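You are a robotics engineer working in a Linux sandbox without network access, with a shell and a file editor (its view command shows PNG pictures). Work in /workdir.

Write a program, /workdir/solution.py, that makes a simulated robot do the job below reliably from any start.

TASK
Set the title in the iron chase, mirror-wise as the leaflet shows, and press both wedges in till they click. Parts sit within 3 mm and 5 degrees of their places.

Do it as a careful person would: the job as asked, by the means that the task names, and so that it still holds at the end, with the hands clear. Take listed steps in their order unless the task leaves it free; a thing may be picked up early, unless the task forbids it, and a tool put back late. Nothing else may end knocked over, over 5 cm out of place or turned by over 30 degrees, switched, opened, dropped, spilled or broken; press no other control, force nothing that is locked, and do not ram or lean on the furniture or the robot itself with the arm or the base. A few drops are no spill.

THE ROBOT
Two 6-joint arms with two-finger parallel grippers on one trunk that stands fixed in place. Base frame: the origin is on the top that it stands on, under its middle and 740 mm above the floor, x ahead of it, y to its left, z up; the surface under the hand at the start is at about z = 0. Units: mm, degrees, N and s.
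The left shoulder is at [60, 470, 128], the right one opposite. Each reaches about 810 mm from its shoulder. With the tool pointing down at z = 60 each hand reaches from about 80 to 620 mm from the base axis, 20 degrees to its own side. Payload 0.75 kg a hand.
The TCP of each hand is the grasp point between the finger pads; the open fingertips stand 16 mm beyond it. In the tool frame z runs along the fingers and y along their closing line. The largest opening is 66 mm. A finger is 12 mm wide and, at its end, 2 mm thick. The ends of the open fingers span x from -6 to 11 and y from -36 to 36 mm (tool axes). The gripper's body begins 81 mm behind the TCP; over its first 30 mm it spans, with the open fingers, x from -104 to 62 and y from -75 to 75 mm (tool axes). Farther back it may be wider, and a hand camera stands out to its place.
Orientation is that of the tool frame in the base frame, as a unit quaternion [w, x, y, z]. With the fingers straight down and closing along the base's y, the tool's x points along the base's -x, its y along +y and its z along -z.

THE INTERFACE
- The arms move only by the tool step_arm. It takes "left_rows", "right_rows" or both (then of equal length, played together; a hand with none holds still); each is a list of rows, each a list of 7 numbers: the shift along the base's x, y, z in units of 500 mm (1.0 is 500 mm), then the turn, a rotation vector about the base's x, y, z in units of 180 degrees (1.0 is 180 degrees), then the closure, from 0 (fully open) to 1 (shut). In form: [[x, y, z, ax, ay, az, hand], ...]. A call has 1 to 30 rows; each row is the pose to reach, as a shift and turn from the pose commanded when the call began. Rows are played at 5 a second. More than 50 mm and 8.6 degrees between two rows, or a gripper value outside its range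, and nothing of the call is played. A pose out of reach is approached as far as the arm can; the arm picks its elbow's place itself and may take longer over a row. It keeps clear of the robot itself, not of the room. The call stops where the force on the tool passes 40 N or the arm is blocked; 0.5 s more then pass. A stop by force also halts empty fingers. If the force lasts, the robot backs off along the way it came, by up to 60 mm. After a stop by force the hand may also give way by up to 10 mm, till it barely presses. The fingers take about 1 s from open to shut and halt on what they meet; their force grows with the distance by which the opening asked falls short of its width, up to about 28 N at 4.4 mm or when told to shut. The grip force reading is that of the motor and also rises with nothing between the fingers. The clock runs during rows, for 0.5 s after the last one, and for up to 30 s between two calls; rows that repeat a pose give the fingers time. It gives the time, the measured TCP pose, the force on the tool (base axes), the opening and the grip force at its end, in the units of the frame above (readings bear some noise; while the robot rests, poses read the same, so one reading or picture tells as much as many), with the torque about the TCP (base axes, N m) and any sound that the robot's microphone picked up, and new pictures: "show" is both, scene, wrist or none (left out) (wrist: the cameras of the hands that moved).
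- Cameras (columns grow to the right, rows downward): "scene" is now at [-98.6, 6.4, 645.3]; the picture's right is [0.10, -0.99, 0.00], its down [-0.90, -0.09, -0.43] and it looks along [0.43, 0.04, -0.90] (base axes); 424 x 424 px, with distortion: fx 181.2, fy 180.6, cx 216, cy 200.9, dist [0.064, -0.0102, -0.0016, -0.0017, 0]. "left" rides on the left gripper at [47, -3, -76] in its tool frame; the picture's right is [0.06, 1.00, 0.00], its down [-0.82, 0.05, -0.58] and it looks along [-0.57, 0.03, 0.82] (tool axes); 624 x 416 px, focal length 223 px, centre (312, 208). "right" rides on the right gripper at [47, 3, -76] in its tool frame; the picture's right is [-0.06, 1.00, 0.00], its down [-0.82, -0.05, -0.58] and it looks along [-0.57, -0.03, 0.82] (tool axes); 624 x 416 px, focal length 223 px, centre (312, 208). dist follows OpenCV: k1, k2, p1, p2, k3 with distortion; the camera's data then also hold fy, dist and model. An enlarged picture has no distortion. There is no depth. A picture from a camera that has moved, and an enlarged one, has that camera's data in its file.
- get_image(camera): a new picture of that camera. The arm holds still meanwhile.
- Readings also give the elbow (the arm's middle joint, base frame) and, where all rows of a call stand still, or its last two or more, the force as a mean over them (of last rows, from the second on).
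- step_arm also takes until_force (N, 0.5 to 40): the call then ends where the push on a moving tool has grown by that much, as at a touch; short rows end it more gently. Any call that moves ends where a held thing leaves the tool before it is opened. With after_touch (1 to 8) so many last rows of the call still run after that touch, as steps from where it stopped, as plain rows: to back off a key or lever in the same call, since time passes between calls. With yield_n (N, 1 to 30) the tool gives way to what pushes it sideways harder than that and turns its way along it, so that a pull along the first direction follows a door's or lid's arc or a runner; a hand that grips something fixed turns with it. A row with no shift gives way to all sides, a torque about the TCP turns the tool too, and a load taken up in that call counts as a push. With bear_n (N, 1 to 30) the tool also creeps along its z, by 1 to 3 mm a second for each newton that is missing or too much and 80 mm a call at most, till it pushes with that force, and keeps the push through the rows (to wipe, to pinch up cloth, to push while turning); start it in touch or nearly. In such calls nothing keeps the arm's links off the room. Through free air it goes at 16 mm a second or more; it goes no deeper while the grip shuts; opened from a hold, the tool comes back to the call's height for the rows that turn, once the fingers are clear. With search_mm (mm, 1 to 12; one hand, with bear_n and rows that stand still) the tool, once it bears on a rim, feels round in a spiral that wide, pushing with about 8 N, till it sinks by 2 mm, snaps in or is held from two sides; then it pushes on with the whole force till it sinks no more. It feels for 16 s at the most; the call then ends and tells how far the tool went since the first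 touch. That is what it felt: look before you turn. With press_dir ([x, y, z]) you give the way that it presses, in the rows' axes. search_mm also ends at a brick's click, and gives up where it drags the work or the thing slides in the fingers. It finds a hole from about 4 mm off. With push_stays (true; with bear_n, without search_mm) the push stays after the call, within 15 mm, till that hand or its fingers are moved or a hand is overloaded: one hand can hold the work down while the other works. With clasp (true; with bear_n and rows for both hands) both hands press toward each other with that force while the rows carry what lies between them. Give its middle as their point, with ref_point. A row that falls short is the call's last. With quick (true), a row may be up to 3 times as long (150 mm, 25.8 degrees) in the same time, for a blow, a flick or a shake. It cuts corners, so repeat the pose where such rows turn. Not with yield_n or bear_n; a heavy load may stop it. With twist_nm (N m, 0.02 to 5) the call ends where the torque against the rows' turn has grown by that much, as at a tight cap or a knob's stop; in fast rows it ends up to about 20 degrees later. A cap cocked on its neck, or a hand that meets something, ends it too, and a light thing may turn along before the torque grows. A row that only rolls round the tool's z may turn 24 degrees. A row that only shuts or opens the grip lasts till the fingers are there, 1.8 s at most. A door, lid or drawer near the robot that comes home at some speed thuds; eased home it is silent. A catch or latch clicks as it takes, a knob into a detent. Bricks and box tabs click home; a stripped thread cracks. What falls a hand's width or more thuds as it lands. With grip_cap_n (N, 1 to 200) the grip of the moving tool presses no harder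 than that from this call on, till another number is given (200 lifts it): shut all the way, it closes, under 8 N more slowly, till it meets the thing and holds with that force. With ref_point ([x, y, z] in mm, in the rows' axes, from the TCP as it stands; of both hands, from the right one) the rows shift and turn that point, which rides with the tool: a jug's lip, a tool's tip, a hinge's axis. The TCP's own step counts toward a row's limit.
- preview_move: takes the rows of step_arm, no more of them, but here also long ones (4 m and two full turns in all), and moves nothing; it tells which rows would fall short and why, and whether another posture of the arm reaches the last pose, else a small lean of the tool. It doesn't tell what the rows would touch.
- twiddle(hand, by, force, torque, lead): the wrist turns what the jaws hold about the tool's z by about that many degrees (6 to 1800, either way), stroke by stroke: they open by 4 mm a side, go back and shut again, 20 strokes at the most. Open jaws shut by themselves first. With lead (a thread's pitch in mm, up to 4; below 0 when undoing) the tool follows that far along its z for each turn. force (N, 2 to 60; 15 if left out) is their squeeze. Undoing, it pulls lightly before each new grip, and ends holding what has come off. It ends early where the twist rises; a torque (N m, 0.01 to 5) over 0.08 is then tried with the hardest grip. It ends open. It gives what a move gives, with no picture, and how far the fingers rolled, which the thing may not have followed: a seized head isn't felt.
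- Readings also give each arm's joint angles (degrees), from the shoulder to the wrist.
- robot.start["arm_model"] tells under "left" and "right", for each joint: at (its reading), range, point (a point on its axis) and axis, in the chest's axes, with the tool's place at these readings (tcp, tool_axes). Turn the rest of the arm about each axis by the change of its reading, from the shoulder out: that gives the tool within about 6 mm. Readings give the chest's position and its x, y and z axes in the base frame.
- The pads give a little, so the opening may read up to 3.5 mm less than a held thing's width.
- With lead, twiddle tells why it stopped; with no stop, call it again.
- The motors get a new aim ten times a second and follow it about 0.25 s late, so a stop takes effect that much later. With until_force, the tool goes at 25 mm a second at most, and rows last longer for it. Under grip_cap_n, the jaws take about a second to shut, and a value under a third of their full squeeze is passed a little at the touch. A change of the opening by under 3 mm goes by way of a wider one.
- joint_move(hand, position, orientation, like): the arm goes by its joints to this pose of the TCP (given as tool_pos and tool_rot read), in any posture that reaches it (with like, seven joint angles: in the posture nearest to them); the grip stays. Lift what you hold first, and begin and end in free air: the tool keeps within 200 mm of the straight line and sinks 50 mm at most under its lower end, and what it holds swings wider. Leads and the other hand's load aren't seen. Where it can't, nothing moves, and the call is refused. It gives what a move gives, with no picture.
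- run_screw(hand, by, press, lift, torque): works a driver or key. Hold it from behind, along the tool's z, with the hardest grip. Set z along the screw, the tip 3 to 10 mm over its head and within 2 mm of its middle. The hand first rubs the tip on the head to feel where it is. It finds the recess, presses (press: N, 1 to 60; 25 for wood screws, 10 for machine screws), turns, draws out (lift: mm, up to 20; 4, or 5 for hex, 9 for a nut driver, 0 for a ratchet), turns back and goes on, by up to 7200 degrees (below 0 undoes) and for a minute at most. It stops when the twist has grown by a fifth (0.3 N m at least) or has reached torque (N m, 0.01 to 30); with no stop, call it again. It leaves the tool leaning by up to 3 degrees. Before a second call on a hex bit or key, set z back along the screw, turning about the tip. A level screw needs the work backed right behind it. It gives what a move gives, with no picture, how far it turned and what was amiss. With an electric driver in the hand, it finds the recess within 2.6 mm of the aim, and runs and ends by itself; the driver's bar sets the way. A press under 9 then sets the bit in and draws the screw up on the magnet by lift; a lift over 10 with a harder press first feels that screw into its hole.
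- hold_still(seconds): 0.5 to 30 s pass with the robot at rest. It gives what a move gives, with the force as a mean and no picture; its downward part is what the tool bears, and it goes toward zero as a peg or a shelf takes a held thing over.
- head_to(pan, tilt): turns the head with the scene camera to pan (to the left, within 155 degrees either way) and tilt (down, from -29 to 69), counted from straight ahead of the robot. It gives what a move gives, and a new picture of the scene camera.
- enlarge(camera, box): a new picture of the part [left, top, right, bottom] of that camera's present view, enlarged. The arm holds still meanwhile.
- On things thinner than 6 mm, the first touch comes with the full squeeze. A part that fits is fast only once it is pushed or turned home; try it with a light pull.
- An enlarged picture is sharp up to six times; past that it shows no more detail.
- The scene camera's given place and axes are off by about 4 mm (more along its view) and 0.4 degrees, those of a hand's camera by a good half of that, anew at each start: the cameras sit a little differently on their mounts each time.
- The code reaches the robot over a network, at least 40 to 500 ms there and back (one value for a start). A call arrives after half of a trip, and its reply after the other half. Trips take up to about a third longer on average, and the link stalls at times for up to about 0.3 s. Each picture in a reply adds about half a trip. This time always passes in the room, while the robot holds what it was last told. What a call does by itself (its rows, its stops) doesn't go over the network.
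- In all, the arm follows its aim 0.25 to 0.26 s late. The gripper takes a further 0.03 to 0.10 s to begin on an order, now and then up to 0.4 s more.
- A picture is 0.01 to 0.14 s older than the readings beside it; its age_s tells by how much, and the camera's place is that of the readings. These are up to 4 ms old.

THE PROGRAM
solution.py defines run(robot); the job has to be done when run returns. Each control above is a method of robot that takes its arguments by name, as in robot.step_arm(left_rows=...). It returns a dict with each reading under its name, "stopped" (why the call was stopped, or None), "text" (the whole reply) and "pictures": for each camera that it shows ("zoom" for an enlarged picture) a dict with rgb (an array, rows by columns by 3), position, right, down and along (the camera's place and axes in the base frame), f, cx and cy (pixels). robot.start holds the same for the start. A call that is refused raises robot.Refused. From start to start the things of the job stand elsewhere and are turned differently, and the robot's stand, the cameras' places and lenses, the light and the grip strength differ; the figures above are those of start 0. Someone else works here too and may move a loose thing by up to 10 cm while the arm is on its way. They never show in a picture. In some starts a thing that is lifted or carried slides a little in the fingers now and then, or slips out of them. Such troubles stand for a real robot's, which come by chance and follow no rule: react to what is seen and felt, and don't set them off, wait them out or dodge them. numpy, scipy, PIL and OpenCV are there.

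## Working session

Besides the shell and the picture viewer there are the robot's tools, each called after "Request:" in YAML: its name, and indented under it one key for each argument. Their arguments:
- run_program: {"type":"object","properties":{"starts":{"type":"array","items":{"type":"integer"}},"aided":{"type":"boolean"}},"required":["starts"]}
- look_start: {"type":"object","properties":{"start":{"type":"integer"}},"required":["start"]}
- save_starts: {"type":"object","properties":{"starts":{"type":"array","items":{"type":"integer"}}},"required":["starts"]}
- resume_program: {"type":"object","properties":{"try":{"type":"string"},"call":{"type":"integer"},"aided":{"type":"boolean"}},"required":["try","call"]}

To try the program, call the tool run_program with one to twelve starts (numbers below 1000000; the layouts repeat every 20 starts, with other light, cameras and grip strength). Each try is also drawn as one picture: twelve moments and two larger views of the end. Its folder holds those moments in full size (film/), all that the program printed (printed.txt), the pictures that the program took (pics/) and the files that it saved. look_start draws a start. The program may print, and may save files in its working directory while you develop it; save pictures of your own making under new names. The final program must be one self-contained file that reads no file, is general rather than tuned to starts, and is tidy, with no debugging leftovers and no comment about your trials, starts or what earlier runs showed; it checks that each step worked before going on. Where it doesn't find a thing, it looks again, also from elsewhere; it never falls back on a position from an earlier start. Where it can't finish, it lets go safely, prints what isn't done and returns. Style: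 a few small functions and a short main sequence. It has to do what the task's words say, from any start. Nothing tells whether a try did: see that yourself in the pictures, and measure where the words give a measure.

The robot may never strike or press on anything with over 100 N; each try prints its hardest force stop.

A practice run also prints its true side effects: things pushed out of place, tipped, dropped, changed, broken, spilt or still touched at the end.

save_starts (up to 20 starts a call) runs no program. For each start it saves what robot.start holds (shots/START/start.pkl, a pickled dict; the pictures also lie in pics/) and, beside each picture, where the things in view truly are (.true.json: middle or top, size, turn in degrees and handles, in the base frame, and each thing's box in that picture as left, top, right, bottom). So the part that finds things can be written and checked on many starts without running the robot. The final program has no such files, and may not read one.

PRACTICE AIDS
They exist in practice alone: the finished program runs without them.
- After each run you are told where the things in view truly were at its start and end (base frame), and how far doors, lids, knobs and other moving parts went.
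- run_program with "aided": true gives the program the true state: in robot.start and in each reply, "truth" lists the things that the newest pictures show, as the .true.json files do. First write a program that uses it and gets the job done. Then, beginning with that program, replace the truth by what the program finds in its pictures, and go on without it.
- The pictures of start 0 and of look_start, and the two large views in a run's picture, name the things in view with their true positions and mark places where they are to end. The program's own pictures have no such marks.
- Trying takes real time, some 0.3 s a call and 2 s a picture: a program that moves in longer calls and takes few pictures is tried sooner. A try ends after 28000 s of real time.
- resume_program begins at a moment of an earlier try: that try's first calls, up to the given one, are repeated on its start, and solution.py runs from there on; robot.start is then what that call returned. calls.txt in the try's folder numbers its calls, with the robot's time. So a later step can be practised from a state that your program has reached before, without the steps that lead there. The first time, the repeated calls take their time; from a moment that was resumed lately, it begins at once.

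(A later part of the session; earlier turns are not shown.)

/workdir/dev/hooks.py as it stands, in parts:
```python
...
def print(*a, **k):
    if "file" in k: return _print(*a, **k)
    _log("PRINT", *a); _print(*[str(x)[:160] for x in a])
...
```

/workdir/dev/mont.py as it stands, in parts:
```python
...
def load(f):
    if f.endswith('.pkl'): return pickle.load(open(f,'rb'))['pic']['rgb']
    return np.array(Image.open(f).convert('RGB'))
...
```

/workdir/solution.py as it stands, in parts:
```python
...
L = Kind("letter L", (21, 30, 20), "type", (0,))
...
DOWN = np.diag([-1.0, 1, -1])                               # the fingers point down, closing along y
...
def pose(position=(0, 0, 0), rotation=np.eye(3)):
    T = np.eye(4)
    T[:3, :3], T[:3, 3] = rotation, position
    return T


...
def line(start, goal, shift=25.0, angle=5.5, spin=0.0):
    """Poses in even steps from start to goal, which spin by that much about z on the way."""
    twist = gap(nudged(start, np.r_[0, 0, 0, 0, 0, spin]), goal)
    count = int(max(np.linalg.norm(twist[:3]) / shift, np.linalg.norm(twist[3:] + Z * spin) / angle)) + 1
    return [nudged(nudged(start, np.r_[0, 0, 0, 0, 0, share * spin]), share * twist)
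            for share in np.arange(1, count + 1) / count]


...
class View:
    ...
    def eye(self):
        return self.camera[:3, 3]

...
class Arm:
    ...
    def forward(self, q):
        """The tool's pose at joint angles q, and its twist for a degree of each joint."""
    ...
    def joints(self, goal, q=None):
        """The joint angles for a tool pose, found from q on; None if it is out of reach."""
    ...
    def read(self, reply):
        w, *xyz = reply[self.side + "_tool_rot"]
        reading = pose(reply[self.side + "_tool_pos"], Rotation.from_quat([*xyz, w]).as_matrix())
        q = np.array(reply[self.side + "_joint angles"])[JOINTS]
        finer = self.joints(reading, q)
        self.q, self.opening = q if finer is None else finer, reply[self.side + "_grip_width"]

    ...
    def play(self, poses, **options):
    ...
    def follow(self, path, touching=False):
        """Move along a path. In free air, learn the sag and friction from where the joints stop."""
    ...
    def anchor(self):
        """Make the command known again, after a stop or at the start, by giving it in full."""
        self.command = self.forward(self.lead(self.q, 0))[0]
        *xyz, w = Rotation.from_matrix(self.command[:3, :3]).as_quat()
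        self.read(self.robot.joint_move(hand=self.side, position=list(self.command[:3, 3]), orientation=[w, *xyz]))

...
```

```bash
cd /workdir && python3 - <<'EOF'
import pickle,numpy as np
np.set_printoptions(precision=2,suppress=True,linewidth=200,sign=' ')
M=pickle.load(open('runs/012_start0/moves.pkl','rb'))
last=None
for m in M[1:30]:
    if last is not None:
        print('n%2d'%m['n'],' | '.join('dc%+6.2f dq%+6.2f L%+5.2f'%((m['cmd']-last['cmd'])[j],(m['q']-m['q0'])[j],(m['cmd']-m['q'])[j]) for j in (0,1,2,4)))
    last=m
EOF
```

```text
n26 dc+69.87 dq+69.98 L-0.34 | dc+42.05 dq+41.56 L-0.32 | dc-11.14 dq-10.65 L-0.82 | dc-30.33 dq-30.11 L+0.03
n 3 dc +0.41 dq -0.06 L+0.12 | dc +0.68 dq +0.79 L-0.43 | dc +4.41 dq +3.53 L+0.06 | dc -5.92 dq -5.71 L-0.18
n 3 dc +0.12 dq +0.00 L+0.24 | dc +2.14 dq +1.98 L-0.28 | dc +1.52 dq +1.50 L+0.08 | dc -3.79 dq -3.77 L-0.20
n 1 dc +0.21 dq +0.37 L+0.08 | dc +0.15 dq +0.15 L-0.27 | dc +0.06 dq +0.31 L-0.16 | dc -0.11 dq -0.36 L+0.05
n 5 dc -0.48 dq +0.02 L-0.47 | dc -5.81 dq -4.39 L-1.67 | dc -4.37 dq -3.49 L-1.11 | dc +8.06 dq +8.08 L+0.08
n21 dc-10.65 dq-10.88 L-0.23 | dc+30.21 dq+28.75 L-0.21 | dc-49.78 dq-48.91 L-1.99 | dc+19.89 dq+19.11 L+0.86
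n 2 dc +1.05 dq +0.44 L+0.38 | dc -1.63 dq +0.17 L-2.01 | dc +4.93 dq +2.96 L-0.02 | dc -3.83 dq -2.56 L-0.40
n 1 dc +0.25 dq +0.25 L+0.38 | dc -0.37 dq -0.03 L-2.35 | dc +0.60 dq +0.80 L-0.22 | dc -0.56 dq -0.98 L+0.02
n 1 dc -0.27 dq -0.01 L+0.12 | dc -0.34 dq -0.31 L-2.38 | dc +0.25 dq +0.33 L-0.30 | dc -0.02 dq -0.03 L+0.03
n 1 dc -0.01 dq +0.00 L+0.11 | dc +1.02 dq -0.04 L-1.32 | dc -1.35 dq -0.34 L-1.31 | dc +0.21 dq +0.08 L+0.15
n 3 dc +0.00 dq +0.00 L+0.11 | dc +1.79 dq +0.98 L-0.50 | dc +2.95 dq +2.20 L-0.56 | dc -2.67 dq -2.70 L+0.18
n 1 dc -0.64 dq -0.48 L-0.04 | dc +0.27 dq +0.31 L-0.54 | dc -2.03 dq -1.34 L-1.25 | dc +0.84 dq +0.92 L+0.11
n 1 dc +0.55 dq +0.32 L+0.19 | dc -0.94 dq -0.01 L-1.48 | dc +0.83 dq -0.02 L-0.40 | dc -0.38 dq -0.05 L-0.22
n 1 dc -0.45 dq -0.02 L-0.24 | dc -0.01 dq +0.05 L-1.54 | dc +0.15 dq -0.12 L-0.13 | dc -0.32 dq -0.12 L-0.42
n 1 dc -0.19 dq -0.04 L-0.38 | dc -0.97 dq -0.10 L-2.40 | dc +0.27 dq +0.33 L-0.18 | dc -0.12 dq -0.42 L-0.12
n 1 dc -0.15 dq -0.20 L-0.33 | dc +0.93 dq -0.04 L-1.43 | dc -1.12 dq -0.16 L-1.14 | dc +0.41 dq +0.26 L+0.03
n 1 dc +0.58 dq +0.02 L+0.23 | dc +1.09 dq +0.12 L-0.45 | dc +0.48 dq -0.14 L-0.52 | dc -0.24 dq -0.45 L+0.23
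n 1 dc +0.04 dq +0.02 L+0.26 | dc +0.10 dq +0.05 L-0.40 | dc +0.47 dq +0.60 L-0.65 | dc +0.29 dq +0.28 L+0.25
n 1 dc -0.29 dq -0.02 L-0.01 | dc +0.04 dq +0.37 L-0.74 | dc -0.99 dq -0.65 L-0.98 | dc +0.08 dq +0.69 L-0.37
n 1 dc +0.32 dq +0.26 L+0.05 | dc -2.01 dq -0.35 L-2.40 | dc +0.52 dq -0.01 L-0.44 | dc -0.42 dq -0.70 L-0.08
n 1 dc -0.60 dq -0.25 L-0.31 | dc +0.83 dq -0.15 L-1.41 | dc +0.20 dq +0.58 L-0.82 | dc +0.11 dq +0.01 L+0.01
n 1 dc +0.18 dq -0.06 L-0.07 | dc +0.85 dq +0.04 L-0.60 | dc -0.66 dq -0.13 L-1.36 | dc +0.19 dq -0.27 L+0.47
n 1 dc +0.21 dq -0.01 L+0.15 | dc +0.14 dq +0.12 L-0.58 | dc -0.31 dq -0.14 L-1.53 | dc +0.37 dq +0.18 L+0.65
n 5 dc +0.05 dq +0.07 L+0.13 | dc +1.04 dq +0.25 L+0.21 | dc +2.01 dq -0.25 L+0.73 | dc -2.75 dq -0.38 L-1.72
n 4 dc -0.20 dq +0.03 L-0.11 | dc -3.62 dq -2.09 L-2.05 | dc -5.10 dq -4.05 L-1.12 | dc +6.02 dq +5.83 L+0.06
n32 dc+28.86 dq+28.64 L+0.11 | dc +3.84 dq +3.79 L-1.87 | dc -5.41 dq -5.22 L-1.03 | dc-10.73 dq-11.07 L+0.30
n 3 dc +0.52 dq +0.33 L+0.29 | dc +2.68 dq +1.31 L-0.51 | dc +2.95 dq +2.39 L-0.47 | dc -3.66 dq -3.39 L+0.03
n 1 dc +0.19 dq +0.13 L+0.35 | dc -1.77 dq -0.06 L-2.21 | dc +0.54 dq +0.44 L-0.37 | dc -0.27 dq -0.13 L-0.11
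```

```bash
cd /workdir && tail -n +48 runs/012_start0/calls.txt | head -3 | cut -c1-400; cat src/p[1-5]*.py > solution.py; cat >> solution.py <<'EOF'
import pickle
def run(robot):
    a=Arm(robot,'left');b=Arm(robot,'right');b.anchor();b.follow(line(b.tool,pose((270,-480,240),DOWN)))
    a.anchor();a.follow(line(a.tool,pose((230,20,90),DOWN)))
    qc=a.joints(a.command,a.q);L=[]
    def mv(tag,dq,hold=1):
        nonlocal qc
        qc=qc+dq;T=a.forward(qc)[0];r=a.play([T]*(1+hold));L.append((tag,qc.copy(),a.q.copy(),r['t']))
    e=np.eye(6)
    for i in range(8): mv('zero',0*qc)
    for i in range(12): mv('pitch+.05',.05*e[4])
    for i in range(10): mv('pitch+-1',(-1)**i*e[4])
    for i in range(10): mv('pitch+-1h',(-1)**i*e[4],8)
    for i in range(14): mv('sh+.15',.15*e[1])
    for i in range(16): mv('sh-.15',-.15*e[1])
    for i in range(10): mv('waist+.1',.1*e[0])
    for i in range(3):
        a.read(robot.hold_still(seconds=3));L.append(('still',qc.copy(),a.q.copy(),0))
    for i in range(10): mv('all+-',(-1)**i*np.array([1,3,3,1,-3,1]),1 if i<5 else 8)
    pickle.dump(L,open('L.pkl','wb'))
EOF
```

```text
48 65.5 s enlarge
49 66.4 s preview_move
50 67.7 s step_arm
```

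Request:
run_program:
  starts: [0]
  aided: true

```text
start 0: the program ran to its end; ended at 167 s after 99 calls; force stops 0; side effects: none; picture: runs/013_start0/film.png
truly, at the start (base frame, mm): iron chase middle [301.0, 1.0, 9.0], turned -178.0 degrees; letter m type middle [206.0, -116.0, 12.0], turned 74.0 degrees; letter u type middle [103.0, 127.0, 12.0], turned -96.0 degrees; letter b type middle [405.0, -217.0, 12.0], turned -53.0 degrees; letter l type middle [172.0, 89.0, 12.0], turned -72.0 degrees; letter a type middle [311.0, 399.0, 12.0], turned -150.0 degrees; rosette type middle [148.0, 17.0, 12.0], turned -90.0 degrees; wooden spacer middle [321.0, 187.0, 10.0], turned -51.0 degrees; wooden spacer middle [284.0, -178.0, 10.0], turned -70.0 degrees; red wedge middle [291.0, 125.0, 11.0], turned 5.0 degrees; orange wedge middle [464.0, 316.0, 11.0], turned 173.0 degrees; title leaflet middle [476.0, 41.0, 147.0], turned -90.0 degrees; green handle middle [375.0, -275.0, 45.0], turned -90.0 degrees; red handle middle [305.0, -275.0, 45.0], turned -90.0 degrees; blue handle middle [235.0, -275.0, 45.0], turned -90.0 degrees; white handle middle [335.0, -340.0, 45.0], turned -90.0 degrees
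truly, at the end (base frame, mm): iron chase middle [301.0, 1.0, 9.0], turned -178.0 degrees; letter m type middle [206.0, -116.0, 12.0], turned 74.0 degrees; letter u type middle [103.0, 127.0, 12.0], turned -96.0 degrees; letter b type middle [405.0, -217.0, 12.0], turned -53.0 degrees; letter l type middle [172.0, 89.0, 12.0], turned -72.0 degrees; letter a type middle [311.0, 399.0, 12.0], turned -150.0 degrees; rosette type middle [148.0, 17.0, 12.0], turned -90.0 degrees; wooden spacer middle [321.0, 187.0, 10.0], turned -51.0 degrees; wooden spacer middle [284.0, -178.0, 10.0], turned -70.0 degrees; red wedge middle [291.0, 125.0, 11.0], turned 5.0 degrees; orange wedge middle [464.0, 316.0, 11.0], turned 173.0 degrees; iron tool stand middle [310.0, -520.0, 17.0], turned -90.0 degrees; ferrule middle [225.0, -465.0, 7.0], turned -90.0 degrees; ferrule middle [225.0, -520.0, 7.0], turned -90.0 degrees; tool leaflet middle [481.0, -520.0, 147.0], turned -90.0 degrees; title leaflet middle [476.0, 41.0, 147.0], turned -90.0 degrees
```

```bash
cd /workdir && python3 - <<'EOF'
import pickle,numpy as np
np.set_printoptions(precision=2,suppress=True,linewidth=200,sign=' ',floatmode='fixed')
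L=pickle.load(open('runs/013_start0/L.pkl','rb'));q0=L[0][2]
for t,c,q,tt in L: print('%-10s'%t,'q',q-q0,'L',c-q)
EOF
```

```text
zero       q [ 0.00  0.00  0.00  0.00  0.00  0.00] L [ 0.40 -0.76 -0.91 -0.24  0.30  0.64]
zero       q [ 0.01  0.03 -0.07 -0.00  0.04  0.01] L [ 0.39 -0.79 -0.84 -0.24  0.26  0.63]
zero       q [ 0.01  0.04 -0.06 -0.00  0.02  0.01] L [ 0.39 -0.80 -0.85 -0.24  0.28  0.63]
zero       q [-0.00  0.00  0.00  0.04 -0.11 -0.01] L [ 0.40 -0.76 -0.91 -0.28  0.41  0.65]
zero       q [ 0.00  0.01 -0.04  0.04 -0.08 -0.01] L [ 0.39 -0.77 -0.87 -0.28  0.38  0.65]
zero       q [ 0.01  0.05 -0.10  0.04 -0.05  0.00] L [ 0.38 -0.81 -0.80 -0.28  0.35  0.64]
zero       q [ 0.03  0.12 -0.23  0.04 -0.00  0.02] L [ 0.37 -0.89 -0.68 -0.28  0.31  0.62]
zero       q [ 0.03  0.14 -0.26  0.04  0.01  0.02] L [ 0.36 -0.90 -0.65 -0.28  0.29  0.62]
pitch+.05  q [ 0.04  0.16 -0.29  0.04  0.02  0.03] L [ 0.36 -0.92 -0.62 -0.28  0.33  0.62]
pitch+.05  q [ 0.03  0.19 -0.33 -0.04  0.25  0.04] L [ 0.36 -0.95 -0.58 -0.19  0.15  0.60]
pitch+.05  q [ 0.09  0.15 -0.27 -0.15  0.19  0.13] L [ 0.31 -0.91 -0.64 -0.08  0.26  0.52]
pitch+.05  q [ 0.10  0.16 -0.29 -0.15  0.19  0.14] L [ 0.29 -0.92 -0.62 -0.08  0.31  0.50]
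pitch+.05  q [ 0.16  0.14 -0.27 -0.15  0.20  0.20] L [ 0.23 -0.90 -0.63 -0.08  0.35  0.44]
pitch+.05  q [ 0.13  0.17 -0.30 -0.04  0.24  0.14] L [ 0.27 -0.93 -0.61 -0.19  0.36  0.50]
pitch+.05  q [ 0.14  0.17 -0.28 -0.04  0.22  0.15] L [ 0.26 -0.93 -0.63 -0.19  0.43  0.49]
pitch+.05  q [ 0.16  0.21 -0.36 -0.09  0.36  0.19] L [ 0.23 -0.97 -0.55 -0.15  0.34  0.46]
pitch+.05  q [ 0.22  0.10 -0.13 -0.28  0.42  0.30] L [ 0.17 -0.86 -0.78  0.04  0.34  0.35]
pitch+.05  q [ 0.20  0.10 -0.12 -0.21  0.56  0.25] L [ 0.20 -0.86 -0.79 -0.02  0.24  0.39]
pitch+.05  q [ 0.21  0.08 -0.12 -0.21  0.57  0.26] L [ 0.19 -0.85 -0.79 -0.02  0.28  0.38]
pitch+.05  q [ 0.22  0.10 -0.14 -0.21  0.58  0.28] L [ 0.17 -0.86 -0.77 -0.02  0.32  0.36]
pitch+-1   q [ 0.26  0.18 -0.28 -0.17  1.50  0.30] L [ 0.14 -0.94 -0.63 -0.06  0.40  0.34]
pitch+-1   q [ 0.26  0.12 -0.16 -0.16  1.08  0.30] L [ 0.14 -0.89 -0.74 -0.08 -0.18  0.35]
pitch+-1   q [ 0.21  0.14 -0.24 -0.21  1.62  0.27] L [ 0.18 -0.90 -0.67 -0.02  0.28  0.38]
pitch+-1   q [ 0.24  0.09 -0.12 -0.24  1.29  0.30] L [ 0.16 -0.85 -0.79  0.01 -0.39  0.34]
pitch+-1   q [ 0.28  0.12 -0.19 -0.14  1.73  0.43] L [ 0.11 -0.88 -0.72 -0.09  0.17  0.21]
pitch+-1   q [ 0.24  0.15 -0.23  0.01  0.70  0.35] L [ 0.16 -0.91 -0.68 -0.25  0.20  0.29]
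pitch+-1   q [ 0.24  0.13 -0.10 -0.24  1.22  0.30] L [ 0.16 -0.90 -0.81  0.01  0.68  0.34]
pitch+-1   q [ 0.27  0.11 -0.02 -0.25  0.55  0.33] L [ 0.13 -0.87 -0.89  0.02  0.35  0.31]
pitch+-1   q [ 0.25  0.16 -0.08 -0.14  1.58  0.41] L [ 0.14 -0.92 -0.83 -0.09  0.32  0.23]
pitch+-1   q [ 0.25  0.12 -0.03 -0.12  0.84  0.28] L [ 0.15 -0.89 -0.88 -0.12  0.06  0.36]
pitch+-1h  q [ 0.27  0.11 -0.07 -0.05  2.02  0.40] L [ 0.12 -0.87 -0.84 -0.19 -0.12  0.24]
pitch+-1h  q [ 0.33  0.19 -0.25 -0.31  1.17  0.52] L [ 0.06 -0.95 -0.66  0.07 -0.27  0.12]
pitch+-1h  q [ 0.33  0.14 -0.18 -0.10  1.60  0.48] L [ 0.06 -0.90 -0.73 -0.13  0.30  0.17]
pitch+-1h  q [ 0.34  0.17 -0.19 -0.09  1.22  0.48] L [ 0.06 -0.93 -0.71 -0.15 -0.32  0.17]
pitch+-1h  q [ 0.33  0.18 -0.26 -0.17  1.48  0.49] L [ 0.06 -0.94 -0.65 -0.07  0.42  0.15]
pitch+-1h  q [ 0.34  0.11 -0.15 -0.20  1.20  0.51] L [ 0.05 -0.87 -0.75 -0.04 -0.30  0.14]
pitch+-1h  q [ 0.34  0.04 -0.06 -0.28  1.39  0.53] L [ 0.06 -0.80 -0.85  0.04  0.51  0.12]
pitch+-1h  q [ 0.39  0.13 -0.23 -0.31  1.21  0.58] L [ 0.01 -0.89 -0.67  0.07 -0.31  0.06]
pitch+-1h  q [ 0.39  0.19 -0.35 -0.22  2.04  0.56] L [ 0.01 -0.95 -0.56 -0.01 -0.14  0.08]
pitch+-1h  q [ 0.37  0.12 -0.22 -0.07  0.93  0.51] L [ 0.02 -0.88 -0.69 -0.16 -0.03  0.14]
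sh+.15     q [ 0.37  0.18 -0.33 -0.07  0.99  0.51] L [ 0.02 -0.79 -0.58 -0.16 -0.09  0.14]
sh+.15     q [ 0.36  0.12 -0.24 -0.17  0.55  0.52] L [ 0.03 -0.58 -0.67 -0.07  0.35  0.12]
sh+.15     q [ 0.37  0.11 -0.18 -0.17  0.50  0.53] L [ 0.03 -0.42 -0.73 -0.07  0.40  0.12]
sh+.15     q [ 0.35  0.31 -0.18 -0.04  0.95  0.48] L [ 0.04 -0.47 -0.73 -0.19 -0.05  0.16]
sh+.15     q [ 0.38  0.50 -0.29 -0.09  0.98  0.52] L [ 0.01 -0.51 -0.62 -0.15 -0.08  0.12]
sh+.15     q [ 0.35  0.49 -0.21 -0.07  0.54  0.49] L [ 0.04 -0.35 -0.70 -0.16  0.36  0.16]
sh+.15     q [ 0.34  0.69 -0.22 -0.31  0.64  0.42] L [ 0.05 -0.41 -0.68  0.07  0.26  0.22]
sh+.15     q [ 0.41  0.85 -0.16 -0.28  0.68  0.59] L [-0.01 -0.41 -0.75  0.04  0.22  0.05]
sh+.15     q [ 0.38  0.93 -0.20 -0.21  0.78  0.55] L [ 0.01 -0.35 -0.70 -0.03  0.12  0.09]
sh+.15     q [ 0.38  0.95 -0.18 -0.21  0.75  0.55] L [ 0.01 -0.21 -0.72 -0.03  0.15  0.09]
sh+.15     q [ 0.40  1.29 -0.24 -0.15  0.97  0.56] L [-0.01 -0.40 -0.67 -0.08 -0.07  0.09]
sh+.15     q [ 0.40  1.28 -0.20 -0.15  0.94  0.55] L [-0.00 -0.24 -0.71 -0.08 -0.04  0.09]
sh+.15     q [ 0.41  1.34 -0.13 -0.18  0.56  0.57] L [-0.02 -0.15 -0.78 -0.05  0.34  0.07]
sh+.15     q [ 0.41  1.39  0.09 -0.18  0.29  0.58] L [-0.02 -0.05 -1.00 -0.05  0.61  0.06]
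sh-.15     q [ 0.41  1.38  0.15 -0.18  0.25  0.57] L [-0.02 -0.19 -1.05 -0.05  0.66  0.07]
sh-.15     q [ 0.39  1.37  0.17 -0.20  0.59  0.56] L [ 0.00 -0.33 -1.08 -0.04  0.31  0.08]
sh-.15     q [ 0.37  1.47 -0.01 -0.17  0.93  0.53] L [ 0.03 -0.58 -0.90 -0.07 -0.03  0.12]
sh-.15     q [ 0.33  1.42  0.05 -0.09  0.71  0.47] L [ 0.06 -0.68 -0.96 -0.15  0.20  0.17]
sh-.15     q [ 0.36  1.42  0.03 -0.17  0.93  0.52] L [ 0.04 -0.83 -0.94 -0.07 -0.03  0.12]
sh-.15     q [ 0.35  1.54 -0.20 -0.17  1.04  0.51] L [ 0.04 -1.10 -0.71 -0.07 -0.14  0.13]
sh-.15     q [ 0.35  1.53 -0.22 -0.17  1.07  0.51] L [ 0.04 -1.24 -0.69 -0.07 -0.17  0.13]
sh-.15     q [ 0.39  1.45 -0.06 -0.17  0.99  0.55] L [ 0.00 -1.31 -0.85 -0.07 -0.09  0.09]
sh-.15     q [ 0.39  1.45 -0.13 -0.17  1.06  0.55] L [ 0.01 -1.47 -0.78 -0.07 -0.16  0.10]
sh-.15     q [ 0.35  1.46 -0.20 -0.09  0.91  0.49] L [ 0.04 -1.62 -0.71 -0.15 -0.01  0.15]
sh-.15     q [ 0.36  1.37 -0.11 -0.09  0.91  0.50] L [ 0.03 -1.68 -0.80 -0.15 -0.01  0.14]
sh-.15     q [ 0.37  1.20 -0.11 -0.33  0.75  0.57] L [ 0.03 -1.66 -0.80  0.10  0.15  0.07]
sh-.15     q [ 0.37  1.11 -0.06 -0.33  0.78  0.57] L [ 0.03 -1.72 -0.85  0.10  0.12  0.07]
sh-.15     q [ 0.36  1.09 -0.11 -0.22  0.89  0.53] L [ 0.04 -1.86 -0.80 -0.01  0.01  0.11]
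sh-.15     q [ 0.33  1.10 -0.25 -0.16  1.18  0.48] L [ 0.07 -2.01 -0.66 -0.08 -0.28  0.16]
sh-.15     q [ 0.35  0.70 -0.19 -0.24  0.75  0.53] L [ 0.04 -1.76 -0.72  0.00  0.15  0.11]
waist+.1   q [ 0.38  0.71 -0.26 -0.24  0.82  0.67] L [ 0.11 -1.77 -0.65  0.00  0.09 -0.03]
waist+.1   q [ 0.39  0.70 -0.33 -0.24  0.89  0.68] L [ 0.21 -1.76 -0.57  0.00  0.01 -0.03]
waist+.1   q [ 0.57  0.62 -0.23 -0.19  0.77  0.74] L [ 0.12 -1.68 -0.67 -0.04  0.13 -0.10]
waist+.1   q [ 0.58  0.63 -0.34 -0.16  1.11  0.74] L [ 0.21 -1.69 -0.57 -0.07 -0.21 -0.10]
waist+.1   q [ 0.74  0.59 -0.30 -0.27  1.08  0.81] L [ 0.16 -1.65 -0.61  0.04 -0.18 -0.17]
waist+.1   q [ 0.85  0.50 -0.23 -0.23  0.99  0.79] L [ 0.15 -1.56 -0.68 -0.00 -0.09 -0.15]
waist+.1   q [ 0.97  0.50 -0.29 -0.23  1.05  0.80] L [ 0.13 -1.56 -0.62 -0.01 -0.15 -0.15]
waist+.1   q [ 0.98  0.50 -0.33 -0.23  1.09  0.81] L [ 0.21 -1.56 -0.58 -0.01 -0.19 -0.17]
waist+.1   q [ 1.09  0.50 -0.31 -0.23  1.07  0.81] L [ 0.20 -1.56 -0.60 -0.01 -0.17 -0.17]
waist+.1   q [ 1.23  0.48 -0.35 -0.23  1.14  0.83] L [ 0.16 -1.54 -0.56 -0.01 -0.24 -0.19]
still      q [ 1.27  0.48 -0.50 -0.23  1.28  0.87] L [ 0.13 -1.54 -0.41 -0.01 -0.38 -0.23]
still      q [ 1.29  0.38 -0.42 -0.19  1.19  0.88] L [ 0.11 -1.44 -0.49 -0.05 -0.29 -0.24]
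still      q [ 1.30  0.29 -0.36 -0.15  1.11  0.76] L [ 0.10 -1.35 -0.55 -0.09 -0.21 -0.12]
all+-      q [ 2.35  2.37  2.13  0.50 -2.04  1.50] L [ 0.04 -0.43 -0.04  0.26 -0.06  0.14]
all+-      q [ 1.62  1.09 -0.16 -0.09  0.99  1.07] L [-0.22 -2.15 -0.74 -0.15 -0.09 -0.43]
all+-      q [ 1.88  2.75  1.70  0.89 -1.72  1.02] L [ 0.52 -0.81  0.39 -0.13 -0.38  0.62]
all+-      q [ 1.73  0.80  0.34 -0.19  0.38  0.98] L [-0.34 -1.86 -1.25 -0.05  0.52 -0.34]
all+-      q [ 2.35  3.07  1.57  0.69 -1.99  1.44] L [ 0.04 -1.13  0.52  0.08 -0.11  0.20]
all+-      q [ 1.48  1.37 -0.61  0.14  0.86  0.98] L [-0.08 -2.44 -0.30 -0.38  0.04 -0.34]
all+-      q [ 2.43  2.80  1.89  0.58 -2.08  1.66] L [-0.03 -0.86  0.20  0.18 -0.02 -0.02]
all+-      q [ 1.82  1.16 -0.43 -0.07  0.82  1.38] L [-0.42 -2.23 -0.48 -0.16  0.08 -0.74]
all+-      q [ 2.57  2.69  2.10  0.81 -2.11  1.61] L [-0.17 -0.75 -0.01 -0.05  0.01  0.03]
all+-      q [ 1.92  0.94 -0.04 -0.07  0.65  1.37] L [-0.53 -2.00 -0.87 -0.17  0.25 -0.72]
```

```bash
cd /workdir; cat build.sh; wc -l src/*.py dev/*.py; cat src/p1_base.py src/p2_edges.py
```

```text
#!/bin/bash
cd /workdir
if [ "$1" = final ]; then cat src/p*.py > solution.py; else cat src/p*.py dev/hooks.py > solution.py; fi
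python3 -m py_compile solution.py && wc -l solution.py
  135 src/p1_base.py
  224 src/p2_edges.py
  186 src/p3_find.py
  178 src/p4_arm.py
  153 src/p5_plan.py
  157 src/p6_job.py
   21 dev/a1.py
   29 dev/c1.py
   23 dev/c2.py
   35 dev/explib.py
   12 dev/f1.py
   33 dev/f2.py
   17 dev/fv.py
   22 dev/g1.py
   17 dev/g2.py
   60 dev/hooks.py
   31 dev/kin.py
   20 dev/lib.py
   46 dev/m1.py
   39 dev/m2.py
   14 dev/m3.py
   14 dev/mont.py
   29 dev/s1.py
   23 dev/t1.py
   17 dev/t2.py
    7 dev/t3.py
    7 dev/t4.py
   10 dev/z1.py
 1559 total
"""Set the title in the iron chase, mirror-wise, and press both wedges home.

The scene camera finds the parts, the chase and what stands in the way. Every grasp and every
insertion is then steered by the hand camera, which measures part and chase against the hand.
Poses are 4 x 4 matrices; units are mm, degrees, N.
"""
from collections import Counter, namedtuple
from functools import cache, partial
from itertools import product

import cv2
import numpy as np
from numpy.lib.stride_tricks import sliding_window_view
from scipy.ndimage import gaussian_filter1d, maximum_filter
from scipy.spatial.transform import Rotation

# ---------------------------------------------------------------------------------------------
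# The job. The chase's frame lies under its middle: x toward the red marks, y toward the wide
# channel. A part's frame is the middle of its body, with the chase's axes once it is set.

CHASE = np.array([176.0, 110.0, 18.0])
FLOOR, CHAMFER_FOOT, CHANNEL_END = 8.0, 16.2, 72.4
TITLE_ROW, ORNAMENT_ROW = 24.0, -28.25
CHANNELS = {TITLE_ROW: 15.7, ORNAMENT_ROW: 11.65}           # middle: half width
MARK_X = (76.2, 84.2)

Kind = namedtuple("Kind", "name size stuff turns")          # turns: yaws that look alike
M = Kind("letter M", (29, 30, 20), "type", (0,))
U = Kind("letter U", (25, 30, 20), "type", (0,))
B = Kind("letter B", (23, 30, 20), "type", (0,))
L = Kind("letter L", (21, 30, 20), "type", (0,))
A = Kind("letter A", (27, 30, 20), "type", (0,))
ROSETTE = Kind("rosette", (22, 22, 20), "type", (0, 90, 180, 270))
SPACER = Kind("spacer", (52, 22, 20), "wood", (0, 180))
RED = Kind("red wedge", (16, 30, 22), "red", (0, 180))
ORANGE = Kind("orange wedge", (16, 22, 22), "orange", (0, 180))
KINDS = (M, U, B, L, A, ROSETTE, SPACER, RED, ORANGE)

Part = namedtuple("Part", "kind pose")
Step = namedtuple("Step", "kind x y")                       # in the leaflet's order
STEPS = (Step(M, -57.6, TITLE_ROW), Step(U, -30.3, TITLE_ROW), Step(B, -6.0, TITLE_ROW),
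         Step(L, 16.3, TITLE_ROW), Step(A, 40.6, TITLE_ROW), Step(RED, 63.5, TITLE_ROW),
         Step(SPACER, -46.1, ORNAMENT_ROW), Step(ROSETTE, -8.9, ORNAMENT_ROW),
         Step(SPACER, 28.3, ORNAMENT_ROW), Step(ORANGE, 63.5, ORNAMENT_ROW))


def arc(x, y, rx, ry, first, last):
    return [(x + rx * np.cos(a), y + ry * np.sin(a)) for a in np.radians(np.linspace(first, last, 12))]


STROKE, RELIEF = 3.7, 3.0                                   # a glyph's width and height
GLYPHS = {                                                  # strokes on a type's face, mirrored
    M: [[(-9.5, -10), (-9.5, 10), (0, -4), (9.5, 10), (9.5, -10)]],
    U: [[(-7.1, 10.3)] + arc(0, -3.5, 7.1, 7, 180, 360) + [(7.1, 10.3)]],
    B: [[(6, 0.7), (6, 10.3)] + arc(0, 5.5, 4.8, 4.8, 90, 270) + [(6, 0.7), (6, -10.3)]
        + arc(-0.5, -4.8, 5.6, 5.5, 270, 90)],
    L: [[(5, 10.3), (5, -10.4), (-5.5, -10.4)]],
    A: [[(-8.2, -10.3), (0, 10), (8.2, -10.3)], [(-5, -3.7), (5, -3.7)]],
    ROSETTE: [arc(0, 0, 4.5, 4.5, 0, 360)]
    + [[(5 * np.cos(a), 5 * np.sin(a)), (7.3 * np.cos(a), 7.3 * np.sin(a))] for a in np.arange(8) * np.pi / 4],
}


class Trouble(Exception):
    """A step did not work out; the job goes on from a fresh look."""


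# ---------------------------------------------------------------------------------------------
# Poses

X, Y, Z = np.eye(3)
DOWN = np.diag([-1.0, 1, -1])                               # the fingers point down, closing along y
inv = np.linalg.inv


def unit(v):
    return v / np.maximum(np.linalg.norm(v, axis=-1, keepdims=True), 1e-9)


def pose(position=(0, 0, 0), rotation=np.eye(3)):
    T = np.eye(4)
    T[:3, :3], T[:3, 3] = rotation, position
    return T


def turn(rotvec):
    return Rotation.from_rotvec(rotvec, degrees=True).as_matrix()


def rotvec_of(rotation):
    return Rotation.from_matrix(rotation[:3, :3]).as_rotvec(degrees=True)


def flat(x, y, z=0.0, yaw=0.0):
    return pose((x, y, z), turn(Z * yaw))


def yaw_of(T):
    return np.degrees(np.arctan2(T[1, 0] - T[0, 1], T[0, 0] + T[1, 1]))


def wrap(angle):
    return (angle + 180) % 360 - 180


def moved(T, points):
    return points @ T[:3, :3].T + T[:3, 3]


def shifted(T, shift):
    return pose(shift) @ T


def nudged(T, twist):
    """T, turned about its own origin by twist[3:] and shifted by twist[:3], in the outer axes."""
    return pose(T[:3, 3] + twist[:3], turn(twist[3:]) @ T[:3, :3])


def gap(T, goal):
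    """The twist that takes T to goal."""
    return np.r_[goal[:3, 3] - T[:3, 3], rotvec_of(goal[:3, :3] @ T[:3, :3].T)]


def line(start, goal, shift=25.0, angle=5.5, spin=0.0):
    """Poses in even steps from start to goal, which spin by that much about z on the way."""
    twist = gap(nudged(start, np.r_[0, 0, 0, 0, 0, spin]), goal)
    count = int(max(np.linalg.norm(twist[:3]) / shift, np.linalg.norm(twist[3:] + Z * spin) / angle)) + 1
    return [nudged(nudged(start, np.r_[0, 0, 0, 0, 0, share * spin]), share * twist)
            for share in np.arange(1, count + 1) / count]


def corners(size):
    return np.array([(x, y, z) for x in (-1, 1) for y in (-1, 1) for z in (-1, 1)]) * np.array(size) / 2


# ---------------------------------------------------------------------------------------------
# Pictures, and fitting a known shape to the edges in them

LIGHT, REDNESS, YELLOWNESS = np.eye(3)                      # the three tones of a pixel
WARMTH = REDNESS + 0.4 * YELLOWNESS
GREYNESS = 1.5 * (REDNESS - YELLOWNESS)


def tones(rgb):
    """Log brightness and log colour ratios, counted from those of the green mat."""
    rgb = rgb.astype(np.float32) + 10
    r, g, b = np.log(rgb).transpose(2, 0, 1)
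    tone = np.dstack([np.log(rgb.mean(2)), r - g, g - b])
    lit = tone[::3, ::3].reshape(-1, 3)
    lit = lit[lit[:, 0] >= np.percentile(lit[:, 0], 90) - 0.9]
    mat = np.median(lit[lit[:, 1] <= np.percentile(lit[:, 1], 20)], 0)
    return tone - np.median(lit[np.abs(lit[:, 1] - mat[1]) <= 0.05], 0)


def camera_pose(picture):
    axes = np.column_stack([picture["right"], picture["down"], picture["along"]])
    return pose(picture["position"], Rotation.from_matrix(axes).as_matrix())


def pixels(picture, camera, points):
    seen = moved(inv(camera), points)
    return seen[..., :2] / np.maximum(seen[..., 2:], 1) * picture["f"] + (picture["cx"], picture["cy"])


def finger_outlines(opening):
    """Each finger's outline as the hand's camera sees it, in the tool's frame: down its inner edge,
    across its tip, up its outer edge and round its carrier."""
    outline = np.array([(-12.5, 2.2, -24), (-1.2, -0.4, 15), (8.5, -0.4, 15), (8.5, 1.1, 15), (17.2, 15.8, -24),
                        (18, 120, -24), (-20, 120, -50), (-20, 3.9, -50)])
    return [(outline + Y * opening / 2) * (1, side, 1) for side in (-1, 1)]


class View:
    """A picture without distortion. tool and opening tell where a hand camera's fingers are."""

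    def __init__(self, tone, lens, camera, tool=None, opening=0.0):
        self.tone, self.lens, self.camera, self.tool, self.opening = tone, lens, camera, tool, opening
        hidden = np.pad(np.zeros(np.subtract(tone.shape[:2], 2), np.uint8), 1, constant_values=1)
        if tool is not None:
            cv2.fillPoly(hidden, [np.int32(self.project(moved(tool, finger))) for finger in finger_outlines(opening)], 1)
        self.hidden = cv2.dilate(hidden, np.ones((7, 7))) > 0

    @property
    def eye(self):
        return self.camera[:3, 3]

    def project(self, points):
        return pixels(self.lens, self.camera, points) - 0.5

    def at(self, uv):
        uv = uv.astype(np.float32)
        return cv2.remap(self.tone, uv[..., 0], uv[..., 1], cv2.INTER_LINEAR, borderMode=cv2.BORDER_REPLICATE)

    def plan(self, frame, xs, ys):
        """The tones on a grid in a frame's x-y plane; rows go with xs, columns with ys."""
        grid = np.stack(np.meshgrid(xs, ys, [0.0], indexing="ij"), -1)[:, :, 0]
        return self.at(self.project(moved(frame, grid)))

    def sees(self, points, boxes=()):
        """Which points lie in the picture, and behind neither a finger nor a (pose, size) box."""
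        u, v = np.int32(self.project(points).clip(0, np.subtract(self.hidden.shape[::-1], 1))).T
        free = ~self.hidden[v, u]
        for T, size in boxes:
            eye = moved(inv(T), self.eye)
            ray = moved(inv(T), points) - eye + 1e-9
            planes = (np.array([-1, 1])[:, None, None] * (np.array(size) / 2 + (1, 1, RELIEF)) - eye) / ray
            enters, leaves = planes.min(0).max(1), planes.max(0).min(1)
            free &= (enters > leaves) | (enters > 1)
        return free


def edge(a, b, high, tone, pitch):
    """Points from a to b on an edge where the tone rises in the direction high."""
    a, b = np.array(a, float), np.array(b, float)
    count = max(4, round(np.linalg.norm(b - a) / pitch))
    points = a + (b - a) * ((np.arange(count) + 1) / (count + 1))[:, None]
    return np.hstack([points, np.tile(np.r_[unit(b - a), high, tone], (count, 1))])


def sides(x, y, half_x, half_y):
    """A rectangle's sides as (one end, other end, outward direction)."""
    middle = np.array([x, y, 0.0])
    for out, far, along in ((X, half_x, Y * half_y), (Y, half_y, X * half_x)):
        for sign in (-1, 1):
            yield middle + sign * out * far - along, middle + sign * out * far + along, sign * out


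def chase_edges(eye):
    """The chase's edges that show from eye: its outline, the dark channel walls, the red marks."""
    top, edges = Z * CHASE[2], []
    for a, b, out in sides(0, 0, *CHASE[:2] / 2):
        side_shows = (eye - a) @ out > 0.1 * eye[2]
        inset = top - (0.3 * out + 0.3 * Z if side_shows else 0.1 * out + 0.4 * Z)
        edges.append(edge(a + inset, b + inset, -out, LIGHT if side_shows else GREYNESS, 3))
    for row, half in CHANNELS.items():
        for a, b, out in sides(0, row, CHANNEL_END, half):
            if (a - eye) @ out > 0.08 * eye[2]:
                pitch = 4 if out[1] else 2
                edges.append(edge(a + Z * CHAMFER_FOOT, b + Z * CHAMFER_FOOT, out, LIGHT, pitch))
                edges.append(edge(a + Z * FLOOR, b + Z * FLOOR, -out, LIGHT, 1.5 * pitch))
        for a, b, out in sides(np.mean(MARK_X), row, np.ptp(MARK_X) / 2, 8):
            edges.append(edge(a + top, b + top, -out, 0.5 * REDNESS, 2))
    return np.vstack(edges)


def part_edges(kind, eye):
    """A part's edges that show from eye: its outline and its creases. A type's face is dark."""
    half, edges = np.array(kind.size) / 2 - 0.1, []
    faces = [sign * axis for axis in (X, Y, Z) for sign in (-1, 1)]
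    shows = [eye @ face > half @ np.abs(face) for face in faces]
    outline = 0.5 * REDNESS + 0.7 * YELLOWNESS if kind in GLYPHS else WARMTH + 0.25 * LIGHT
    for i, one in enumerate(faces):
        for j, other in enumerate(faces[:i]):
            middle, along = (one + other) * half, np.cross(one, other) * half
            if not along.any() or not (shows[i] or shows[j]):
                continue
            if shows[i] != shows[j]:
                edges.append(edge(middle - along, middle + along, -middle, outline, 1.2))
            elif kind not in GLYPHS:
                edges.append(edge(middle - along, middle + along, np.zeros(3), LIGHT, 1.2))
            elif one[2] > 0:
                rim = middle - 0.5 * other + 0.2 * Z
                edges.append(edge(rim - along, rim + along, other, LIGHT + 0.5 * YELLOWNESS, 1.2))
    return np.vstack(edges)


def finger_edges(opening, eye):
    """The edges of the dark fingers near their tips."""
    return np.vstack([edge(finger[k], finger[k + 1], high * np.sign(finger[0, 1]) * Y + (k == 3) * X, LIGHT, 1)
                      for finger in finger_outlines(opening) for k, high in ((0, -1), (1, -1), (3, 1))])


def edge_profiles(view, edges, T, freedom, boxes):
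    """For the visible edge points: how each moves across its edge (pixels per unit of freedom),
    the offsets (pixels) searched across it, how strong a fitting edge is at each offset, and
    along which axis its edge runs."""
    edges = edges(moved(inv(T), view.eye))
    edges = edges[view.sees(moved(T, edges[:, :3]), boxes)]
    if len(edges) < 15:
        return None
    points = moved(T, edges[:, :3])
    uv = view.project(points)
    along = unit(view.project(points + 0.1 * edges[:, 3:6] @ T[:3, :3].T) - uv)
    across = along[:, ::-1] * (1, -1)
    rise = np.sign(((view.project(points + 0.01 * edges[:, 6:9] @ T[:3, :3].T) - uv) * across).sum(1))
    motions = freedom[:, None, :3] + np.cross(np.radians(freedom[:, None, 3:]), points - T[:3, 3])
    slope = ((view.project(points + 0.01 * motions) - uv) * across).sum(2).T / 0.01
    reach = np.clip(3.5 * np.linalg.norm(slope, axis=1).max(), 8, 80) // 1
    offsets = np.arange(-reach, reach + 0.1, 0.5)
    line = uv[:, None] + across[:, None] * offsets[:, None]
    tone = sum(view.at(line + k * along[:, None]) for k in (-2, -1, 0, 1, 2)) / 5
    step = 6 * gaussian_filter1d(np.einsum("nsc,nc->ns", tone, edges[:, 9:]), 1.6, order=1, mode="nearest")
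    strength = np.where(rise[:, None] == 0, np.abs(step), step * rise[:, None])
    return slope, offsets, strength, np.abs(edges[:, 3:6]).argmax(1)


def edge_peaks(offsets, strength):
    """Where the profiles peak (between samples too), and how much each peak counts."""
    before, after = np.roll(strength, 1, 1), np.roll(strength, -1, 1)
    peak = (strength > before) & (strength >= after) & (strength > 0.04)
    peak[:, [0, -1]] = False
    where = offsets + 0.25 * (after - before) / np.maximum(2 * strength - before - after, 1e-6) * peak
    rival = maximum_filter(strength, (1, 13))
    return where, peak * np.tanh(strength / 0.2) * (strength / np.maximum(rival, 1e-6)) ** 2


def best_guess(slope, offsets, worth):
    """The setting of the freedoms that lays most points on edges, by narrowing random trials."""
    rng = np.random.default_rng(0)
    count, n = 1200, slope.shape[1]
    trials = 1.3 * rng.standard_normal((3 * count, n))
    for _ in range(6):
        shifts = trials @ slope.T
        blur = np.clip(0.22 * np.median(shifts.std(0)), 0.7, 6)
        near = np.tanh(gaussian_filter1d(worth, 2 * blur, mode="constant") * 5 * blur)
        index = np.rint(2 * (shifts - offsets[0])).astype(int).clip(0, len(offsets) - 1)
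        score = near[np.arange(len(slope)), index].mean(1) - 0.004 * (trials ** 2).sum(1)
        best = trials[np.argsort(-score)[:40]]
        spread = 0.6 * (best - best.mean(0)).T @ rng.standard_normal((40, count)) / np.sqrt(40)
        trials = best[rng.integers(40, size=count)] + spread.T
    return best[0]


Fit = namedtuple("Fit", "pose used support doubt")


def fit_edges(view, edges, start, freedom, boxes=()):
    """Fit a shape's pose. freedom lists the twists (one standard deviation each) by which it may
    differ from start. Gives the pose, how much of each freedom it took, the share of the visible
    edge points that lie on an edge (the lesser of lengthwise and crosswise), and the doubt (mm)
    left in its position."""
    n = len(freedom)
    used, room = np.zeros(n), np.eye(n)
    for stage in range(4):
        profiles = edge_profiles(view, edges, nudged(start, used @ freedom), room @ freedom, boxes)
        if profiles is None:
            return Fit(start, 0 * used, 0.0, np.full(3, 99.0))
        slope, offsets, strength, axis = profiles
        where, worth = edge_peaks(offsets, strength)
        change = best_guess(slope, offsets, worth) if stage < 2 else np.zeros(n)
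        rows = np.arange(len(slope))
        for width in ((3, 2, 1.5), (2, 1.5, 1), (1.5, 1, 1), (1, 0.8, 0.8))[stage]:
            miss = where - (slope @ change)[:, None]
            weight = worth / (1 + (miss / width) ** 2) ** 2
            pick = weight.argmax(1)
            miss, weight = miss[rows, pick], weight[rows, pick]
            normal = slope.T @ (slope * weight[:, None]) / (2 * width) ** 2 + room @ room.T
            pull = slope.T @ (weight * miss) / (2 * width) ** 2 - room @ (used + change @ room)
            change = change + np.linalg.solve(normal, pull)
        used = used + change @ room
        spread = room.T @ inv(normal) @ room
        room = np.linalg.cholesky(inv(inv(25 * spread + 0.01 * np.eye(n)) + 4 * np.eye(n))).T
    T = nudged(start, used @ freedom)
    own = freedom[:, :3] @ T[:3, :3]
    on_edge = (np.abs(miss) < 1.5) & (worth[rows, pick] > 0.25)
    support = min((on_edge[axis == k].sum() + 2) / (np.sum(axis == k) + 2) for k in (0, 1))
    return Fit(T, used, support, np.sqrt(np.diag(own.T @ spread @ own)))
```

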